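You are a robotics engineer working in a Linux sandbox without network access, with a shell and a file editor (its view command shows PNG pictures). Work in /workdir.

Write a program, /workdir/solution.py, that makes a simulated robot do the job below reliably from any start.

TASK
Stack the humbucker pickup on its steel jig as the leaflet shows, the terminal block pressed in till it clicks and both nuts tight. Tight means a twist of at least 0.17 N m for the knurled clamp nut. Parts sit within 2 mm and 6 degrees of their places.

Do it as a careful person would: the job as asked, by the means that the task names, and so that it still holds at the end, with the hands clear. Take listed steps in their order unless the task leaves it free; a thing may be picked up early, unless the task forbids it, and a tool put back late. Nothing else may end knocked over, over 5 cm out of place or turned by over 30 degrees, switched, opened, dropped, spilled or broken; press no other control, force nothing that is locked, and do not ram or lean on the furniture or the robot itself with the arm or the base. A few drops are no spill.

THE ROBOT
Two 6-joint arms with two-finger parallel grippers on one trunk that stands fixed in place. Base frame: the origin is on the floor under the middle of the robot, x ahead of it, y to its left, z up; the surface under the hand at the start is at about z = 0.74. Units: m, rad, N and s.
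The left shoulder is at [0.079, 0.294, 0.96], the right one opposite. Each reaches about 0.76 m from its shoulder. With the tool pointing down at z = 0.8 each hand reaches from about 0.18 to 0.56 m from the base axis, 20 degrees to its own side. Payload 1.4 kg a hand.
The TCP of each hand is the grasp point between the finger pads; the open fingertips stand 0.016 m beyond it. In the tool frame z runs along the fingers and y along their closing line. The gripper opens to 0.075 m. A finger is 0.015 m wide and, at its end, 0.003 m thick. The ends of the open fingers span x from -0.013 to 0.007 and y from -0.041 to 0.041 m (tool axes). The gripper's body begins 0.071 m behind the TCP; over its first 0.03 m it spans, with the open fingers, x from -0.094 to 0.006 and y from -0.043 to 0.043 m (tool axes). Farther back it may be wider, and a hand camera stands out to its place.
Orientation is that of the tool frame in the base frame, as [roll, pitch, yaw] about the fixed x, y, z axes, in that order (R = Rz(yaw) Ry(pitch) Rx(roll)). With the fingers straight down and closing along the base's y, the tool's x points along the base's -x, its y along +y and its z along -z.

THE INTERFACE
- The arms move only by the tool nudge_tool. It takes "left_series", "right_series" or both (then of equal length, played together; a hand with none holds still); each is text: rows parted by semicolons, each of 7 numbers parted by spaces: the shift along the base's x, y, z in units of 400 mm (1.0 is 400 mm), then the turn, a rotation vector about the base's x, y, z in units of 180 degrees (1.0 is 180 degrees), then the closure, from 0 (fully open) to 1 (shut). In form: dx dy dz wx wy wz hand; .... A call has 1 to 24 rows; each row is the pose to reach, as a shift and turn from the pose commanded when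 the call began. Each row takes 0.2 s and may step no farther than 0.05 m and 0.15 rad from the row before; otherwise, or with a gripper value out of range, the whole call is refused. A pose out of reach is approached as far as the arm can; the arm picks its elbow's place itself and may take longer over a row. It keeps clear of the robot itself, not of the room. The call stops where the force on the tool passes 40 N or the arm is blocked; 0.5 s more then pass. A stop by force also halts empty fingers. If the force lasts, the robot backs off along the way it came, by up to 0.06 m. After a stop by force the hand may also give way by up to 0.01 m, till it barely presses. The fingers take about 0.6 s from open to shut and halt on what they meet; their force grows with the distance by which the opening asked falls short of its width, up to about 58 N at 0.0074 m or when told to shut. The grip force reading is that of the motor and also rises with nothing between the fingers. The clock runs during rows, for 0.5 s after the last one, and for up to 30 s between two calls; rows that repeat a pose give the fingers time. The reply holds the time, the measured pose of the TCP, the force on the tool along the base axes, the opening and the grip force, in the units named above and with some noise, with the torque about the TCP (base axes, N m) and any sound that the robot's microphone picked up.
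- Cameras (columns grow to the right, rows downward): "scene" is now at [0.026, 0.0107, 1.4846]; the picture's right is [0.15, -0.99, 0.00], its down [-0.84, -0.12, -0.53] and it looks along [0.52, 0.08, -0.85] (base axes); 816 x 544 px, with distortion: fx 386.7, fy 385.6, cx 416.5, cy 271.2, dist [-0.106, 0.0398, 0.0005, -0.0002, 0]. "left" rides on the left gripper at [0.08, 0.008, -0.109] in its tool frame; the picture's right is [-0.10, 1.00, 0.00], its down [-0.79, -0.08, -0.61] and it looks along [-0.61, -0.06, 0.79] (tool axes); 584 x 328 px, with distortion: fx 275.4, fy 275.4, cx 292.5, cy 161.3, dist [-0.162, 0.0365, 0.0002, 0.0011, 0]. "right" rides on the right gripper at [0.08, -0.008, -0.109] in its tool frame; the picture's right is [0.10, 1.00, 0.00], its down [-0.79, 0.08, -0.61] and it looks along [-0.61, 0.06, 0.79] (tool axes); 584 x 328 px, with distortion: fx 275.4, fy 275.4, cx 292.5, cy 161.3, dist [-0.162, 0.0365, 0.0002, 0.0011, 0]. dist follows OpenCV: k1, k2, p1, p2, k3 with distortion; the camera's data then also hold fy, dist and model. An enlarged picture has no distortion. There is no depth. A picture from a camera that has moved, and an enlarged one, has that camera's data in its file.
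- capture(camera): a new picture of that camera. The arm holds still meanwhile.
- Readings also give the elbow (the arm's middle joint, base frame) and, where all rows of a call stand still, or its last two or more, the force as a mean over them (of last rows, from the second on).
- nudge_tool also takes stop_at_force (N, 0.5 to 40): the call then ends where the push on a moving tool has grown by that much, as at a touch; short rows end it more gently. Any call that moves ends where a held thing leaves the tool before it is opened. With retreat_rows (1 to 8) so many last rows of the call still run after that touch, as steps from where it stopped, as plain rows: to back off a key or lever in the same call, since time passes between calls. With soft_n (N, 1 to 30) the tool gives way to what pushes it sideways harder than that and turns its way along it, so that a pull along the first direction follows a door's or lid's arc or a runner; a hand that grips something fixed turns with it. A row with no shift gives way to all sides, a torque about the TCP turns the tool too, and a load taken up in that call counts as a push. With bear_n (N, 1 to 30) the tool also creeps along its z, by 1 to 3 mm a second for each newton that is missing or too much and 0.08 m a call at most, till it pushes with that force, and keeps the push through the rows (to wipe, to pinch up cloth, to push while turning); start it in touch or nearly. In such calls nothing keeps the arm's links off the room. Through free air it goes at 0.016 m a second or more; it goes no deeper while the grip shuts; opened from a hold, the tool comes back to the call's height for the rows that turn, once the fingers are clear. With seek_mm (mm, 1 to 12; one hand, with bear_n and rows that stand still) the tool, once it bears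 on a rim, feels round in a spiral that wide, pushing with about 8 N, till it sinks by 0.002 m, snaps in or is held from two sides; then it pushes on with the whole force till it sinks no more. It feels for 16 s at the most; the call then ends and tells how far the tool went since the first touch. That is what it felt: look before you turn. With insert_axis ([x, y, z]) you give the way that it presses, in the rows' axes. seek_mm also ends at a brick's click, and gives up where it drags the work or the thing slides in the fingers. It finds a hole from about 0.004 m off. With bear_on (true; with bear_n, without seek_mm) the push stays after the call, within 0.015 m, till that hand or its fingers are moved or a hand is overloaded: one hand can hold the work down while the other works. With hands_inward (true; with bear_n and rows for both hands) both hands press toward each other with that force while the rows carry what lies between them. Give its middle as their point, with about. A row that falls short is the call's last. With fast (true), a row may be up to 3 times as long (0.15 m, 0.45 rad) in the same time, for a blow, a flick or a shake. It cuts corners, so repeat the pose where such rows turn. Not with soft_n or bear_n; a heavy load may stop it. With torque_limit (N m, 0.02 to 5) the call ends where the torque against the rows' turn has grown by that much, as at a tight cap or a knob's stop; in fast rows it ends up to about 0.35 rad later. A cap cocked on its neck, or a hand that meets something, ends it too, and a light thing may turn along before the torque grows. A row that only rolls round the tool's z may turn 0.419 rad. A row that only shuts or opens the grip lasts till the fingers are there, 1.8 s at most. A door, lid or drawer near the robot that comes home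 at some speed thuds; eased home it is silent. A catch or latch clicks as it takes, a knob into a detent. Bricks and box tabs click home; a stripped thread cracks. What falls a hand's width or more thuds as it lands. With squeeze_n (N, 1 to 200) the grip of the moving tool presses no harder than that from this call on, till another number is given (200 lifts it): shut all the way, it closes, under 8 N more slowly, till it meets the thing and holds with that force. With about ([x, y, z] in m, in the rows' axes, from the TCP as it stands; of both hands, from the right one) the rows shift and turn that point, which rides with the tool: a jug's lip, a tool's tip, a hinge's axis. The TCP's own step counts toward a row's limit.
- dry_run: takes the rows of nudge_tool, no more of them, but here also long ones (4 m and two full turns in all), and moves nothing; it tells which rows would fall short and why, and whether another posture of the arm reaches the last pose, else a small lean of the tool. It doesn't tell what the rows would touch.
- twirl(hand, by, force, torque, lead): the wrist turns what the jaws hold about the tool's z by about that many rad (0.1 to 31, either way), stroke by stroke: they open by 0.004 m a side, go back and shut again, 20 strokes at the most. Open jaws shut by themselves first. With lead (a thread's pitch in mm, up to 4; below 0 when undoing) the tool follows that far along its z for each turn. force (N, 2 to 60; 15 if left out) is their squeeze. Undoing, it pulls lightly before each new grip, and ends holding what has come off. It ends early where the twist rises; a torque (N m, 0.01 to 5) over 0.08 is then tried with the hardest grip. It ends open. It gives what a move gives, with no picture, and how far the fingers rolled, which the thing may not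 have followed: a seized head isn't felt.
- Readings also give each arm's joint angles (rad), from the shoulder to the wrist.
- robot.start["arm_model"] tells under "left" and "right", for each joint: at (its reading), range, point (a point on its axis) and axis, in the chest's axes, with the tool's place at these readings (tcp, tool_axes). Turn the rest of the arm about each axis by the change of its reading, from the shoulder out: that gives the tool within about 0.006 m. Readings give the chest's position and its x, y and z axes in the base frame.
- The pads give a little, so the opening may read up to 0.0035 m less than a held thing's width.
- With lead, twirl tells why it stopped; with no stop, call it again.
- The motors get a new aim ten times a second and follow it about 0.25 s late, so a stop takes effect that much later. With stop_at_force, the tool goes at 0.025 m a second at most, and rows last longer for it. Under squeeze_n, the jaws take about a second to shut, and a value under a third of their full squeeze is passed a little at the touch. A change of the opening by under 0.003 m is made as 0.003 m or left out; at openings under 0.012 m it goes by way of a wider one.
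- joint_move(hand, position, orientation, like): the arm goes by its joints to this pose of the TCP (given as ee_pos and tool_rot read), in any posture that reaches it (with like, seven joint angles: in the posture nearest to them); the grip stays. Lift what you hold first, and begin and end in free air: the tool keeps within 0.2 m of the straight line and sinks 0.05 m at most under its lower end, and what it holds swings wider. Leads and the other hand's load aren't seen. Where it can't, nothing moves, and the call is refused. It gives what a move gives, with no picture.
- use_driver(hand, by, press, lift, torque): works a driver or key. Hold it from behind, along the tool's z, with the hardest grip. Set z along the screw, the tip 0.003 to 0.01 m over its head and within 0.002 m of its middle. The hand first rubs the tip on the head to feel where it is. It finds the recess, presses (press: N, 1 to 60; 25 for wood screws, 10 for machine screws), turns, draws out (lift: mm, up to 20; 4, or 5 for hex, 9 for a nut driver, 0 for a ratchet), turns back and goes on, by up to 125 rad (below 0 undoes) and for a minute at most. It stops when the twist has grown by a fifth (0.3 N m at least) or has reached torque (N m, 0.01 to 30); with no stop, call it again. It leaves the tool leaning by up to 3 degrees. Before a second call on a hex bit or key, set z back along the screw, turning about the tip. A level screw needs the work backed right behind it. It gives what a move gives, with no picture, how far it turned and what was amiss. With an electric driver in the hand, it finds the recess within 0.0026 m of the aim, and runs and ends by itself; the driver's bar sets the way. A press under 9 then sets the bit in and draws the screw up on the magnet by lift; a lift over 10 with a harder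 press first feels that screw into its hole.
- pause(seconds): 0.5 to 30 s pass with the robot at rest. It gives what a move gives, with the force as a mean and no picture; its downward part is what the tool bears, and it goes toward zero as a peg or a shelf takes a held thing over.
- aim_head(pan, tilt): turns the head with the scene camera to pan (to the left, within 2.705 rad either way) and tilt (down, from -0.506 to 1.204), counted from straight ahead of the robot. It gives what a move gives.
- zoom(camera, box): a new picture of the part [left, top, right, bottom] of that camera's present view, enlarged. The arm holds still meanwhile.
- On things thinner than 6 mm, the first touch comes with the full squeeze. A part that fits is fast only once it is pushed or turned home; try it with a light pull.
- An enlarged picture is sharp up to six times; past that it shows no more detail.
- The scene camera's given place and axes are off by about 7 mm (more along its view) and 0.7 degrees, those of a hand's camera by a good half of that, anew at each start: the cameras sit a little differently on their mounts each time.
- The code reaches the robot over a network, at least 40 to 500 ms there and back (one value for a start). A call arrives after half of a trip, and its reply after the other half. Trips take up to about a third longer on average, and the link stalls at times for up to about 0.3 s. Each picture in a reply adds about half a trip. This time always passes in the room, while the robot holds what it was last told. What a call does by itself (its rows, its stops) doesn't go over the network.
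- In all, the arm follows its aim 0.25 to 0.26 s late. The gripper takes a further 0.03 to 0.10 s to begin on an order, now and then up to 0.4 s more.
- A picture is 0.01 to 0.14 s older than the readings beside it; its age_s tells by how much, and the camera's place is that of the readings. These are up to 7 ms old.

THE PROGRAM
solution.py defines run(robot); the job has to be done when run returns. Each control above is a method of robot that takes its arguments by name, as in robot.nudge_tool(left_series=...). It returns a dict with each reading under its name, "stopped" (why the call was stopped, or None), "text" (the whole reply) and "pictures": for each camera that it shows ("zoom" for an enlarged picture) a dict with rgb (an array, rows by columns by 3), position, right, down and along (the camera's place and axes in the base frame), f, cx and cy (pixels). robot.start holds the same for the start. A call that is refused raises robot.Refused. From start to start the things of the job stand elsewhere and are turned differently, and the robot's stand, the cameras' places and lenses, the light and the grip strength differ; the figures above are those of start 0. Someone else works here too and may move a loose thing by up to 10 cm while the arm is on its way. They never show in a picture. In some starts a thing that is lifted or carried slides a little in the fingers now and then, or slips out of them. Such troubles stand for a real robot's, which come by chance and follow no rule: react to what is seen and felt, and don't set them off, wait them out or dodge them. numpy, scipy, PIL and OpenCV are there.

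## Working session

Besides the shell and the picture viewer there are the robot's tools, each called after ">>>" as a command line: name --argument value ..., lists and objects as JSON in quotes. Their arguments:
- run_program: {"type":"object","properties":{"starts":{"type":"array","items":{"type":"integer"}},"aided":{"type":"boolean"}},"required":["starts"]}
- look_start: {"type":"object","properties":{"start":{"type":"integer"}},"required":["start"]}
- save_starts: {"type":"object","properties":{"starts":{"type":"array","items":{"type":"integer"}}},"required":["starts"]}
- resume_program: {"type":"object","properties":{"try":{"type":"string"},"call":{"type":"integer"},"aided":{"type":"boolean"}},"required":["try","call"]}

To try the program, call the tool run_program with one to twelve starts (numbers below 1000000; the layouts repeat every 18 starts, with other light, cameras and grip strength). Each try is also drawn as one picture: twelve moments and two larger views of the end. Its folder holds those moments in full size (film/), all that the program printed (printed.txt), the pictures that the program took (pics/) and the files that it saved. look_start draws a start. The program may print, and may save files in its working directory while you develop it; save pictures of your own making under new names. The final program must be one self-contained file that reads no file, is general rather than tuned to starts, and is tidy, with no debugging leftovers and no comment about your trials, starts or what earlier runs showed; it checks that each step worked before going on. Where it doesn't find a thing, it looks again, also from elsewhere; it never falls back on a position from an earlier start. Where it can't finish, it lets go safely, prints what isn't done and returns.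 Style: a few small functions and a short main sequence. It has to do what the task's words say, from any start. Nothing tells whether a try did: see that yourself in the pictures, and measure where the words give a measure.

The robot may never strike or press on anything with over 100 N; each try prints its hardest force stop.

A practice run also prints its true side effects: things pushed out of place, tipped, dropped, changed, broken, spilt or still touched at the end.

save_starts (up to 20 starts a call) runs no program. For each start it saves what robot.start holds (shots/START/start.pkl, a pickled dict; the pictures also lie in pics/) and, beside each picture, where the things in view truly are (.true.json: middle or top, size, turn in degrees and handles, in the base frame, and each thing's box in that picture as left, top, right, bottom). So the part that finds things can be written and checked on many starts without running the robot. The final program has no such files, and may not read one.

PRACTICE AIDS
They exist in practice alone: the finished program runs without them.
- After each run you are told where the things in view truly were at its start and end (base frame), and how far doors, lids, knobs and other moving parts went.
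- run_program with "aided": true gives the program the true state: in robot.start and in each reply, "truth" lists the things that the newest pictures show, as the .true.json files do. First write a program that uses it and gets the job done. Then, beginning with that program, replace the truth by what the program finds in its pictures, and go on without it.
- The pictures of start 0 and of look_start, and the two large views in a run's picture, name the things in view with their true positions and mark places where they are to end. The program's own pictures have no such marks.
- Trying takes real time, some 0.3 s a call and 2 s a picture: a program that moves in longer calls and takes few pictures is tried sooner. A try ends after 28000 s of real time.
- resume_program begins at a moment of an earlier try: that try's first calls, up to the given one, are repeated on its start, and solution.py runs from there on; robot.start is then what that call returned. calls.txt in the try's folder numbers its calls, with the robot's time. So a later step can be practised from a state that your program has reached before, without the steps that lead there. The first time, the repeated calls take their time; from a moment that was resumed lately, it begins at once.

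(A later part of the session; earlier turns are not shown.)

```bash
cd /workdir; ls; wc -l dev/p*.py
```

```text
dev
pics
runs
shots
solution.py
start0
  150 dev/p1_geom.py
   56 dev/p2_parts.py
  150 dev/p3_vision.py
  276 dev/p4_arm.py
  172 dev/p5_plan.py
  325 dev/p6_find.py
  383 dev/p7_hand.py
   81 dev/p8_nut.py
  249 dev/p9_job.py
 1842 total
```

```bash
cd /workdir/dev; cat p2_parts.py p6_find.py
```

```text
# ---------------------------------------------------------------- the things of the job

TWO, FOUR = (-1, 1), (-1.5, -0.5, 0.5, 1.5)
FLAT, TIPPED, SIDE, END = (0, 0, 0), (42, 0, 0), (90, 0, 0), (0, 90, 0)     # how a thing may lie, as turns in degrees
TABLE, MAT = 740.0, 751.0
POST, PIN, ROW, PITCH, SOCKET = 66, 42, 13, 19, -40.4    # where the posts, pins, coils, poles and the socket are


def chamfered(r, z0, z1, x=0, y=0, edge=1.0, n=32):
    return np.vstack([ring(r - edge, z0, x, y, n), rod(r, z0 + edge, z1 - edge, x, y, n), ring(r - edge, z1, x, y, n)])


def through(r, z0, z1, x=0, y=0):
    return [hole(r, z1, x, y), hole(r, z0, x, y, -1)]


def finger(side):
    levels = [[(x, side * y, z) for x in (far, near) for y in (0, thick)]
              for z, far, near, thick in ((16, -5, 5.5, 2.2), (15, -5.5, 6, 2.9), (-10, -28, 6, 7.15), (-66, -78, 6, 28))]
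    return Shape([np.vstack(levels[:3]), np.vstack(levels[2:])], step=1)


SHAPES = {
    "board": Shape([slab(637.4, 248.8, -11, -1), slab(631.4, 242.8, -1, 0)], step=3),
    "mat": Shape([slab(631.4, 242.8, -0.1, 0)], step=3),
    "tray": Shape([slab(162, 81, 0, 6)], [hole(5.5, 6, i * 42, j * 22.5) for i in FOUR for j in TWO]),
    "holder": Shape([slab(30, 30, 0, 8)], [hole(7, 8)]),
    "riser": Shape([slab(8, 50, 0, 9, i * 35) for i in TWO]),
    "jig": Shape([slab(179.2, 99.6, 0, 13.6)] + [np.vstack([rod(2.5, 13, 48, i * POST, n=16), ring(1.4, 50, i * POST, n=16)]) for i in TWO]),
    "plate": Shape([slab(154, 58, 0, 2.8), slab(28, 19, 0, 2.8, 0, -38.5), slab(18, 10, 2.8, 9.2, 0, SOCKET)]
                   + [np.vstack([rod(1.75, 2, 14.4, i * PIN, j * ROW, 16), ring(0.8, 16, i * PIN, j * ROW, 16)]) for i in TWO for j in TWO],
                   [hole(3.25, 2.8, i * POST) for i in TWO] + [(slab(12.4, 3.8, 9.2, 9.2, 0, SOCKET)[[0, 2, 6, 4]], Z)]),
    "block": Shape([slab(17.7, 9.9, 0, 13.8)] + [slab(1.1, 2.3, -4.8, 0, i * 5) for i in (-1, 0, 1)],
                   [hole(1.8, 13.8, i * 5) for i in (-1, 0, 1)], step=1),
    "coil": Shape([slab(96, 24, z, z + 1.5, corner=5.5) for z in (0, 14.5)] + [slab(93, 21, 1.5, 14.5, corner=4.5)],
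                  sum([through(5.1, 0, 16, i * PITCH) for i in FOUR] + [through(2.35, 0, 16, i * PIN) for i in TWO], [])),
    "pole": Shape([chamfered(4.7, 0, 23, edge=1.2)], step=1),
    "cover": Shape([slab(104, 58, 0, 19.6), slab(152, 20, 0, 2.8)],
                   [hole(5.8, 19.6, i * PITCH, j * ROW) for i in FOUR for j in TWO] + [hole(3.35, 2.8, i * POST) for i in TWO]),
    "sleeve": Shape([rod(7, 0, 20)], through(2.9, 0, 20), step=1),
    "nut": Shape([rod(12.4, 2.3, 11.7), rod(8, 0, 2.3)], through(2.75, 0, 11.7)),
}
FINGERS = {side: finger(side) for side in TWO}


def fingers(T, opening):
    return [Body("finger", T @ pose([0, side * opening / 2, 0]), FINGERS[side]) for side in TWO]


# The leaflet's steps: kind, colour, the step whose part guides this one (0: the jig), and the place in that part's axes.
STEPS = [("jig", "", 0, (0, 0, 0)), ("plate", "", 0, (0, 0, 14)), ("block", "", 1, (0, SOCKET, 9.2)),
         ("coil", "cream", 1, (0, -ROW, 3)), ("coil", "black", 1, (0, ROW, 3)),
         *[("pole", metal, coil, (i * PITCH, 0, 0)) for metal, coil in (("brass", 3), ("steel", 4)) for i in FOUR],
         ("cover", "", 0, (0, 0, 17)),
         *[(kind, "", 0, (i * POST, 0, z)) for kind, z in (("sleeve", 20), ("nut", 45)) for i in TWO]]


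# ---------------------------------------------------------------- finding the things

FIXED = {"tray": (212.8, -76.9, 0), "holder": (-120.1, 75.6, 0), "riser": (-220, -84, 0)}     # on the board, in its axes
MAT_COLOUR = np.array([0.415, 0.61, 0.535])
GRAIN, WAYS = 0.45, 8                # mm a pixel of the view from above, and how many directions of edges are told apart

# For each kind: its colours, and how it may lie, each way with the range of turns that look different.
LOOKS = {
    "jig": (["grey", "glare"], [(FLAT, 180)]),
    "plate": (["red"], [(FLAT, 360)]),
    "cover": (["teal"], [(FLAT, 180)]),
    "coil": (["grey", "copper", "glare"], [(FLAT, 180), (SIDE, 180), ((20, 0, 0), 360), ((42, 0, 0), 360), ((0, 10, 0), 360)]),
    "block": (["yellow"], [(SIDE, 360), (END, 360), (FLAT, 180), ((180, 0, 0), 180)]),
    "nut": (["dark"], [(FLAT, 1)]),
    "sleeve": (["grey"], [(FLAT, 1), (SIDE, 180)]),
    "pole": (["grey", "brass", "glare"], [(FLAT, 1), (SIDE, 180)]),
}


def colours_of(view):
    r, g, b = np.moveaxis(cv2.blur(view.rgb, (3, 3)) / np.float32(view.white), -1, 0) + 0.03
    grey = (r > 0.8 * g) & (r < 1.17 * g) & (b > 0.78 * g) & (b < 1.35 * g)
    return {"grey": grey, "dark": grey & (g < 0.55), "glare": (r > 1.05) & (g > 0.9), "red": (r > 1.55 * g) & (b > 0.7 * g),
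            "teal": (g > 1.9 * r) & (b > 0.95 * g), "yellow": (b < 0.55 * g) & (r < 1.35 * g) & (r > 0.95 * g),
            "copper": (r > 1.3 * g) & (b < 0.7 * g), "brass": (b < 0.55 * g) & (r > 0.8 * g)}


def green(rgb):
    r, g, b = np.moveaxis(cv2.GaussianBlur(rgb, (0, 0), 1.5).astype(np.float32), -1, 0)
    return (g > 1.2 * r) & (g < 1.9 * r) & (g > 1.07 * b) & (g < 1.7 * b) & (g > 30)


def white_of(rgb):
    """How white would show, going by the mat."""
    return np.median(rgb[green(rgb)], axis=0) / MAT_COLOUR


def tint(view, body, others, colours=None):
    """The share of a body, as far as it is in sight, that shows in its colours."""
    points = body.shape.points[::2]
    points = apply(body.T, points + 2 * unit(body.shape.middle - points))
    pixels = view.project(points[in_sight(view, points, others)])
    columns, rows = pixels[view.shows(pixels)].astype(int).T
    masks = colours_of(view)
    return np.any([masks[colour][rows, columns] for colour in colours or LOOKS[body.kind][0]], axis=0).sum() / max(len(rows), 1)


def square(width):
    return np.ones((width, width), np.uint8)


def largest(mask, opening):
    """The hull of the largest patch of a mask, without what is thinner than the opening."""
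    solid = np.zeros(mask.shape, np.uint8)
    cv2.drawContours(solid, cv2.findContours(mask.astype(np.uint8), cv2.RETR_EXTERNAL, cv2.CHAIN_APPROX_SIMPLE)[0], -1, 1, -1)
    patches = cv2.findContours(cv2.morphologyEx(solid, cv2.MORPH_OPEN, square(opening)), cv2.RETR_EXTERNAL, cv2.CHAIN_APPROX_SIMPLE)[0]
    return cv2.convexHull(max(patches, key=cv2.contourArea))[:, 0] if patches else []


def way_of(normals):
    return (np.arctan2(normals[:, 1], normals[:, 0]) * WAYS / np.pi).round().astype(int) % WAYS


def leans(body):
    return abs(body.T[2, :3]).max() < np.cos(1.5 * DEG)


class Overview(View):
    """Pictures of a camera, joined into one that looks straight down, with the edges that nothing explains yet."""

    def __init__(self, camera, T, middle):
        eye, shape = T[:3, 3], (np.array([540, 900]) / GRAIN).astype(int)
        self.T, self.f = frame(eye, -Y, -X, -Z), (eye[2] - MAT) / GRAIN
        self.centre = shape[::-1] / 2 + (middle - eye)[1::-1] / GRAIN
        rgb, seen = self.joined((camera.zoom(T, around(middle + [x, y, 0], 165)) for x in (-130, 130) for y in (-295, 0, 295)), shape)
        super().__init__({"rgb": rgb, "f": self.f, "cx": self.centre[0], "cy": self.centre[1]}, self.T)
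        gx, gy = self.gx[::2, ::2], self.gy[::2, ::2]
        across = [norm(gx * np.cos(a) + gy * np.sin(a)) for a in (np.arange(WAYS, dtype=np.float32) * np.pi / WAYS)]
        self.edges = np.array([self.belief((across[i] - 0.8 * across[i - WAYS // 2]).clip(0)) for i in range(WAYS)])
        self.bare = cv2.erode(seen.astype(np.uint8), square(9))
        self.free = np.repeat(self.bare[None, ::2, ::2], WAYS, 0)
        self.colours = colours_of(self)

    def joined(self, views, shape):
        """The views' pictures as one in white light, and where in it they show anything."""
        total, weights = np.zeros((*shape, 3), np.float32), np.full((*shape, 1), 1e-6, np.float32)
        for view in views:
            warp = self.projection @ inv(view.projection)
            inside = np.minimum(*np.meshgrid(*(np.minimum(np.arange(n), np.arange(n)[::-1]) for n in view.size)))
            rgb, weight = (cv2.warpPerspective(image.astype(np.float32), warp, tuple(shape[::-1])) for image in (view.rgb, inside))
            if (both := (weight > 2) & (weights[..., 0] > 2)).any():
                rgb *= np.median(total[both] / weights[both] / (rgb[both] + 1e-3), axis=0)
            rgb *= weight[..., None]
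            total += rgb
            weights += weight[..., None]
        seen, mean = weights[..., 0] > 0.5, total.sum((0, 1)) / weights.sum()
        total /= weights
        total[~seen] = mean
        total *= 215 / white_of(total)
        return total.clip(0, 255, out=total).astype(np.uint8), seen

    def cover(self, body, solids=slice(None), ring=False):
        """The pixels that some of a body's solids cover, or those in a ring round them, as an index."""
        pixels = (self.project(body.corners)[:, None] + [[-5], [5]]).reshape(-1, 2).clip(0, self.size - 1).astype(int)
        low, label = pixels.min(0), np.zeros(np.ptp(pixels, axis=0)[::-1] + 1, np.uint8)
        parts = [apply(body.T, corners) for corners in body.shape.solids]
        for i in np.argsort([-norm(part.mean(0) - self.eye) for part in parts]):
            hull = cv2.convexHull((self.project(parts[i]) - low).round().astype(np.int32))
            cv2.fillConvexPoly(label, hull, int(i in range(len(parts))[solids]))
        rows, columns = np.nonzero(cv2.dilate(label, square(7)) - label if ring else label)
        return rows + low[1], columns + low[0]

    def explain(self, body, others, bearing=()):
        """Takes a body's edges off the maps, and all of it but for the kinds that may be bearing something."""
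        _, pixels, normals = outline(self, [body], others, 5000)
        taken = np.zeros_like(self.bare)
        if body.kind not in ("board", "tray", "riser", *bearing):
            taken[self.cover(body, slice(body.kind == "jig", None))] = 1
        for corners, _ in body.shape.rims:
            cv2.fillConvexPoly(taken, self.project(apply(body.T, corners)).astype(np.int32), 1)
        self.bare &= 1 - cv2.dilate(taken, square(3))
        for way, free in enumerate(self.free):
            line = np.zeros_like(free)
            line[tuple((pixels[(way_of(normals) - way + 1) % WAYS < 3] / 2).round().astype(int).T[::-1])] = 1
            free &= (1 - cv2.dilate(line, square(3))) & self.bare[::2, ::2]

    def guesses(self, kind, most):
        """Rough poses at which the free edges and the colours look most like a thing of this kind."""
        shape, (colours, ways) = SHAPES[kind], LOOKS[kind]
        slack = int(np.clip(shape.radius / 18, 1, 4))
        edges = np.array([cv2.dilate(e, square(2 * slack + 1)) for e in self.edges * self.free])
        width = int(min(np.ptp(shape.corners, axis=0)[:2]) / GRAIN / 2)
        seeds = cv2.blur(np.float32(np.any([self.colours[c][::2, ::2] for c in colours], 0) * self.bare[::2, ::2]), (width, width)) > 0.45
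        seeds &= cv2.blur(edges.mean(0), (int(shape.radius / GRAIN),) * 2) > 0.05
        step = slack + (slack > 1)
        seeds = np.argwhere(seeds[::step, ::step]) * step
        tiles, found = (seeds // 80) @ [100, 1], []
        for here in (seeds[tiles == tile] for tile in np.unique(tiles)):
            origin = 2 * here.mean(0)[::-1]
            for lie, yaw in ((lie, yaw) for lie, span in ways for yaw in np.arange(0, span * DEG, min(0.27, 2 * slack / shape.radius))):
                turn = pose(turn=yaw * Z) @ pose(turn=np.array(lie) * DEG)
                _, pixels, normals = outline(self, [self.placed(kind, turn, origin)], most=60)
                at = (here[:, None] + ((pixels - origin)[:, ::-1] / 2).round().astype(int)).clip(0, np.array(edges.shape[1:]) - 1)
                score = edges[way_of(normals), at[..., 0], at[..., 1]].sum(1) / max(len(pixels), 20)
                while score.max() > 0.35:
                    found.append((score.max(), lie, turn, here[score.argmax()]))
                    score *= norm(here - found[-1][-1]) > 0.6 * shape.radius
        chosen = []
        for _, lie, turn, at in sorted(found, key=lambda guess: -guess[0]):
            same = [norm(at - there) < 0.6 * shape.radius for other, _, there in chosen if other == lie]
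            if len(same) < most and sum(same) < (1 if len(ways) < 4 else 2):
                chosen.append((lie, turn, at))
        return [self.placed(kind, turn, 2 * at[::-1]) for _, turn, at in chosen]

    def placed(self, kind, turn, pixel):
        """A body on the level of the mat, turned so, with the middle of its top at this pixel."""
        body = Body(kind, turn)
        return body.at(pose(self.on_level(pixel, MAT + np.ptp(body.corners[:, 2])) - body.top) @ turn)

    def score(self, body, others):
        """How well the picture bears a body out, from 0 to 1."""
        _, pixels, normals = outline(self, [body], others)
        shown = body
        if body.kind == "pole":     # its sides mirror what it stands on
            shown = Body("top", np.eye(4), Shape([body.corners[body.corners[:, 2] > body.top[2] - 4]], step=99))
        cover = self.cover(shown)
        if len(pixels) < 30 or not len(cover[0]):
            return 0
        columns, rows = (pixels / 2).round().astype(int).T
        edges = np.minimum(support(self, pixels, normals, 0.022), 0.7 + self.free[way_of(normals), rows, columns]).mean()
        inside, outside = (np.any([self.colours[colour][at] for colour in LOOKS[body.kind][0]], axis=0).mean()
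                           for at in (cover, self.cover(body, ring=True)))
        return edges * min(1, inside / 0.75) * max(0.6, 1 - outside) * min(1, 0.3 + self.bare[cover].mean()) - 0.06 * leans(body)

    def colour(self, body):
        if body.kind == "pole":
            return "brass" if self.colours["brass"][self.cover(body)].mean() > 0.2 else "steel"
        if body.kind == "coil":
            red, _, blue = np.median(self.rgb[self.cover(body, slice(2))], axis=0)
            body.val = (red - blue) / 100   #D
            return "cream" if red - blue > 12 and red > 70 or red > 170 else "black"
        return ""


def settle(body, eye, ground):
    """Slides a body along its line of sight till it rests on the ground."""
    ray = (eye - body.middle) / (eye - body.middle)[2]
    low = body.T[2, 3] if body.kind == "jig" else body.corners[:, 2].min()
    level = MAT if body.kind == "jig" or not leans(body) and ground.height(body.middle + (MAT - low) * ray) > MAT - 0.5 else TABLE
    lifts = level - low + np.arange(0, 0.1 if body.kind == "jig" else 40, 0.25)
    points = apply(body.T, body.shape.points[::3])
    tried = points + unit(body.middle - points) * [2.5, 2.5, 0] + lifts[:, None, None] * ray
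    sunk = (ground.height(tried) - tried[..., 2]).max(1)
    first = np.argmax(sunk < 0.7)
    return body.at(pose((lifts[first] + (first > 0) * sunk[first].clip(0)) * ray) @ body.T)


def hinge(body, others):
    """The frame about whose x a jig may rock where it reaches over the board's edge; else None."""
    for board in (other for other in others if (body.kind, other.kind) == ("jig", "board")):
        if board.shape.distance(apply(inv(board.T), body.corners) * [1, 1, 0]).max() > 15:
            return frame(body.T[:3, 3], *board.T[:3, :3].T)


def refit(view, bodies, others, shift=2.0, search=3):
    """Moves bodies as one over their support till they meet the picture; tells how well they do."""
    first = bodies[0]
    pivot, freedom = hinge(first, others), (0.4, 0.03, 2e-4)
    if pivot is None:
        pivot, freedom = pose(first.middle), (0.5, 0.02, 0.02) if abs(first.T[2, :3]).max() < 0.9999 else (0.05, 2e-4, 2e-4)
    motion, share = fit([view], bodies, others, pivot, [shift, shift, *freedom, shift / first.shape.radius], search)
    for body in bodies:
        body.T = motion @ body.T
    return share


def oddness(body, moved, board):
    """How unlikely it is that a jig has rocked to a new pose: by the tilt, and by how deep it would reach into what is under it."""
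    points = apply(moved.T, body.shape.points)
    over = board.shape.distance(apply(inv(board.T), points) * [1, 1, 0]) < 0.1
    return norm((moved.T - body.T)[:3, 2]) + 0.05 * max(0, (np.where(over, MAT, TABLE) - points[:, 2]).max() - 2)


def seek(view, bodies, others, reach):
    """Like refit, for bodies that may have been pushed as far as the reach; they stay as they are if they aren't found."""
    best, edge = (0, 0, bodies), hinge(bodies[0], others)
    close = [(0, 0 * Z), (4, 0 * Z)] + [(4, way * 3 * DEG * edge[:3, 0]) for way in TWO if edge is not None]
    wide = [(reach, turn * reach / 2 / max(bodies[0].shape.radius, 25) * Z) for turn in (0, -1, 1, -2, 2)]
    for count, (search, turn) in enumerate(close + wide, 1):
        moved = [body.at(about(bodies[0].middle, turn) @ body.T) for body in bodies]
        share = refit(view, moved, others, 3, search)
        if (merit := share - (0 if edge is None else oddness(bodies[0], moved[0], others[0]))) > best[0] + 0.03:
            best = merit, share, moved
        if best[0] > (0.9 if count < len(close) else 0.75):
            break
    for body, there in zip(bodies, best[2]) if best[1] > 0.5 else ():
        body.T = there.T
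    return best[1]


def refine(view, body, others, ground):
    """The body as it meets the view while resting on the ground: level and, where the ground is uneven, leaning."""
    body, fits = settle(body, view.eye, ground), []
    uneven = body.kind != "jig" and np.ptp(ground.height(np.vstack([body.corners, body.middle]), 1)) > 3
    for lean in [1e-3] * (not leans(body)) + [0.2] * int(uneven):
        for search in (0, body.shape.radius / 5, 0)[:2 + (lean > 0.1)]:
            motion, _ = fit([view], [body], others, pose(body.middle), [3, 3, 0.05, lean, lean, 0.15], search * (lean > 0.1), (7, 4, 3))
            body = settle(body.at(motion @ body.T), view.eye, ground)
        fits.append(body)
    if hinge(body, others) is not None:
        fits.append(body.at(body.T))
        seek(view, fits[-1:], others, 8)
    return fits


def askew(kind, world):
    """Poles as they would lean in the holes of the tray."""
    holes = [apply(tray.T, corners.mean(0) - 2 * Z) for tray in world if (kind, tray.kind) == ("pole", "tray") for corners, _ in tray.shape.rims]
    return [Body(kind, pose(at) @ turn @ pose(-2.3 * Z)) for at in holes for turn in turned([((29, 0, 0), 360)], 20)]


def near(bodies, body, reach=40):
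    return [other for other in without(bodies, body)
            if other.shape.distance(apply(inv(other.T), body.middle)) < body.shape.radius + reach]


def without(world, *bodies):
    return [body for body in world if body not in bodies]


def find_board(view):
    """The board with what is built on it; the view's pose is set right by it."""
    patch = largest(green(view.rgb), 5)
    if not len(patch):
        return []
    corners = view.on_level(cv2.boxPoints(cv2.minAreaRect(patch)), MAT)
    along = unit(max(corners[1] - corners[0], corners[2] - corners[1], key=norm))
    along *= -np.sign(along[1])
    T = frame(corners.mean(0), along, np.cross(Z, along), Z)
    bodies = [Body("board", T)] + [Body(kind, T @ pose(at)) for kind, at in FIXED.items()]
    mat = cv2.fillConvexPoly(np.zeros_like(view.rgb), patch, (255, 255, 255))
    mask = View({"rgb": mat, "f": view.f, "cx": view.centre[0], "cy": view.centre[1]}, view.T)
    given, spread = view.T, [8, 8, 8, 0.015, 0.015, 0.015]
    view.T = inv(fit([mask], [Body("mat", T)], [], T, spread, 0, (20, 10, 5, 3))[0]) @ view.T
    motion, share = fit([view], bodies[:3], [], T, spread, 0, (4, 3, 3))
    found = inv(motion) @ view.T
    back = offset(found, given)
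    back = pose(back[:3] * [1, 1, 0]) @ about(found[:3, 3], back[5] * Z)
    view.T = back @ found
    return [body.at(back @ body.T) for body in bodies if share > 0.3]


def find_leaflet(view, board):
    """A wall where the leaflet stands, behind the board."""
    red, _, blue = cv2.split(cv2.blur(view.rgb, (3, 3)))
    mask = (view.colours["grey"] & (0.8 * red < blue) & (red > 70)).astype(np.uint8)
    mask[view.cover(board)] = mask[int(view.project(board.middle)[1]):] = 0
    mask = cv2.morphologyEx(mask, cv2.MORPH_CLOSE, square(7))
    mask[:12] = cv2.morphologyEx(mask[:12].max(0, keepdims=True), cv2.MORPH_CLOSE, np.ones((1, 300), np.uint8))
    patch = largest(mask, 95)
    if not len(patch):
        return []
    foot = view.on_level(patch, TABLE)
    return [Body("leaflet", np.eye(4), Shape([np.vstack([foot, foot + [25, 0, 120]])], step=20))]


def find(view, world, kind, count, empty=()):
    """The things of a kind that the view shows best, as many as are asked for at most, and none at the empty spots."""
    ground, found = Ground(world), []
    bodies = [body for guess in view.guesses(kind, 2 + 2 * count) for body in refine(view, guess, near(world, guess), ground)]
    bodies = [body for body in bodies + askew(kind, world) if all(norm(body.middle - spot) > 10 for spot in empty)]
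    scores = [1.0] * len(bodies)
    while bodies and len(found) < count:
        scores = [view.score(body, near(world, body)) if not found or near([found[-1]], body, 5) or body is found[-1] else score
                  for body, score in zip(bodies, scores)]
        best = bodies[np.argmax(scores)]
        best.second = sorted([s for s, b in zip(scores, bodies) if norm(b.middle - best.middle) > 6] + [0])[-1]   #D
        if max(scores) < 0.22:
            break
        best.score, best.colour = max(scores), view.colour(best)
        view.explain(best, near(world, best))
        world, found = world + [best], found + [best]
    return found
```

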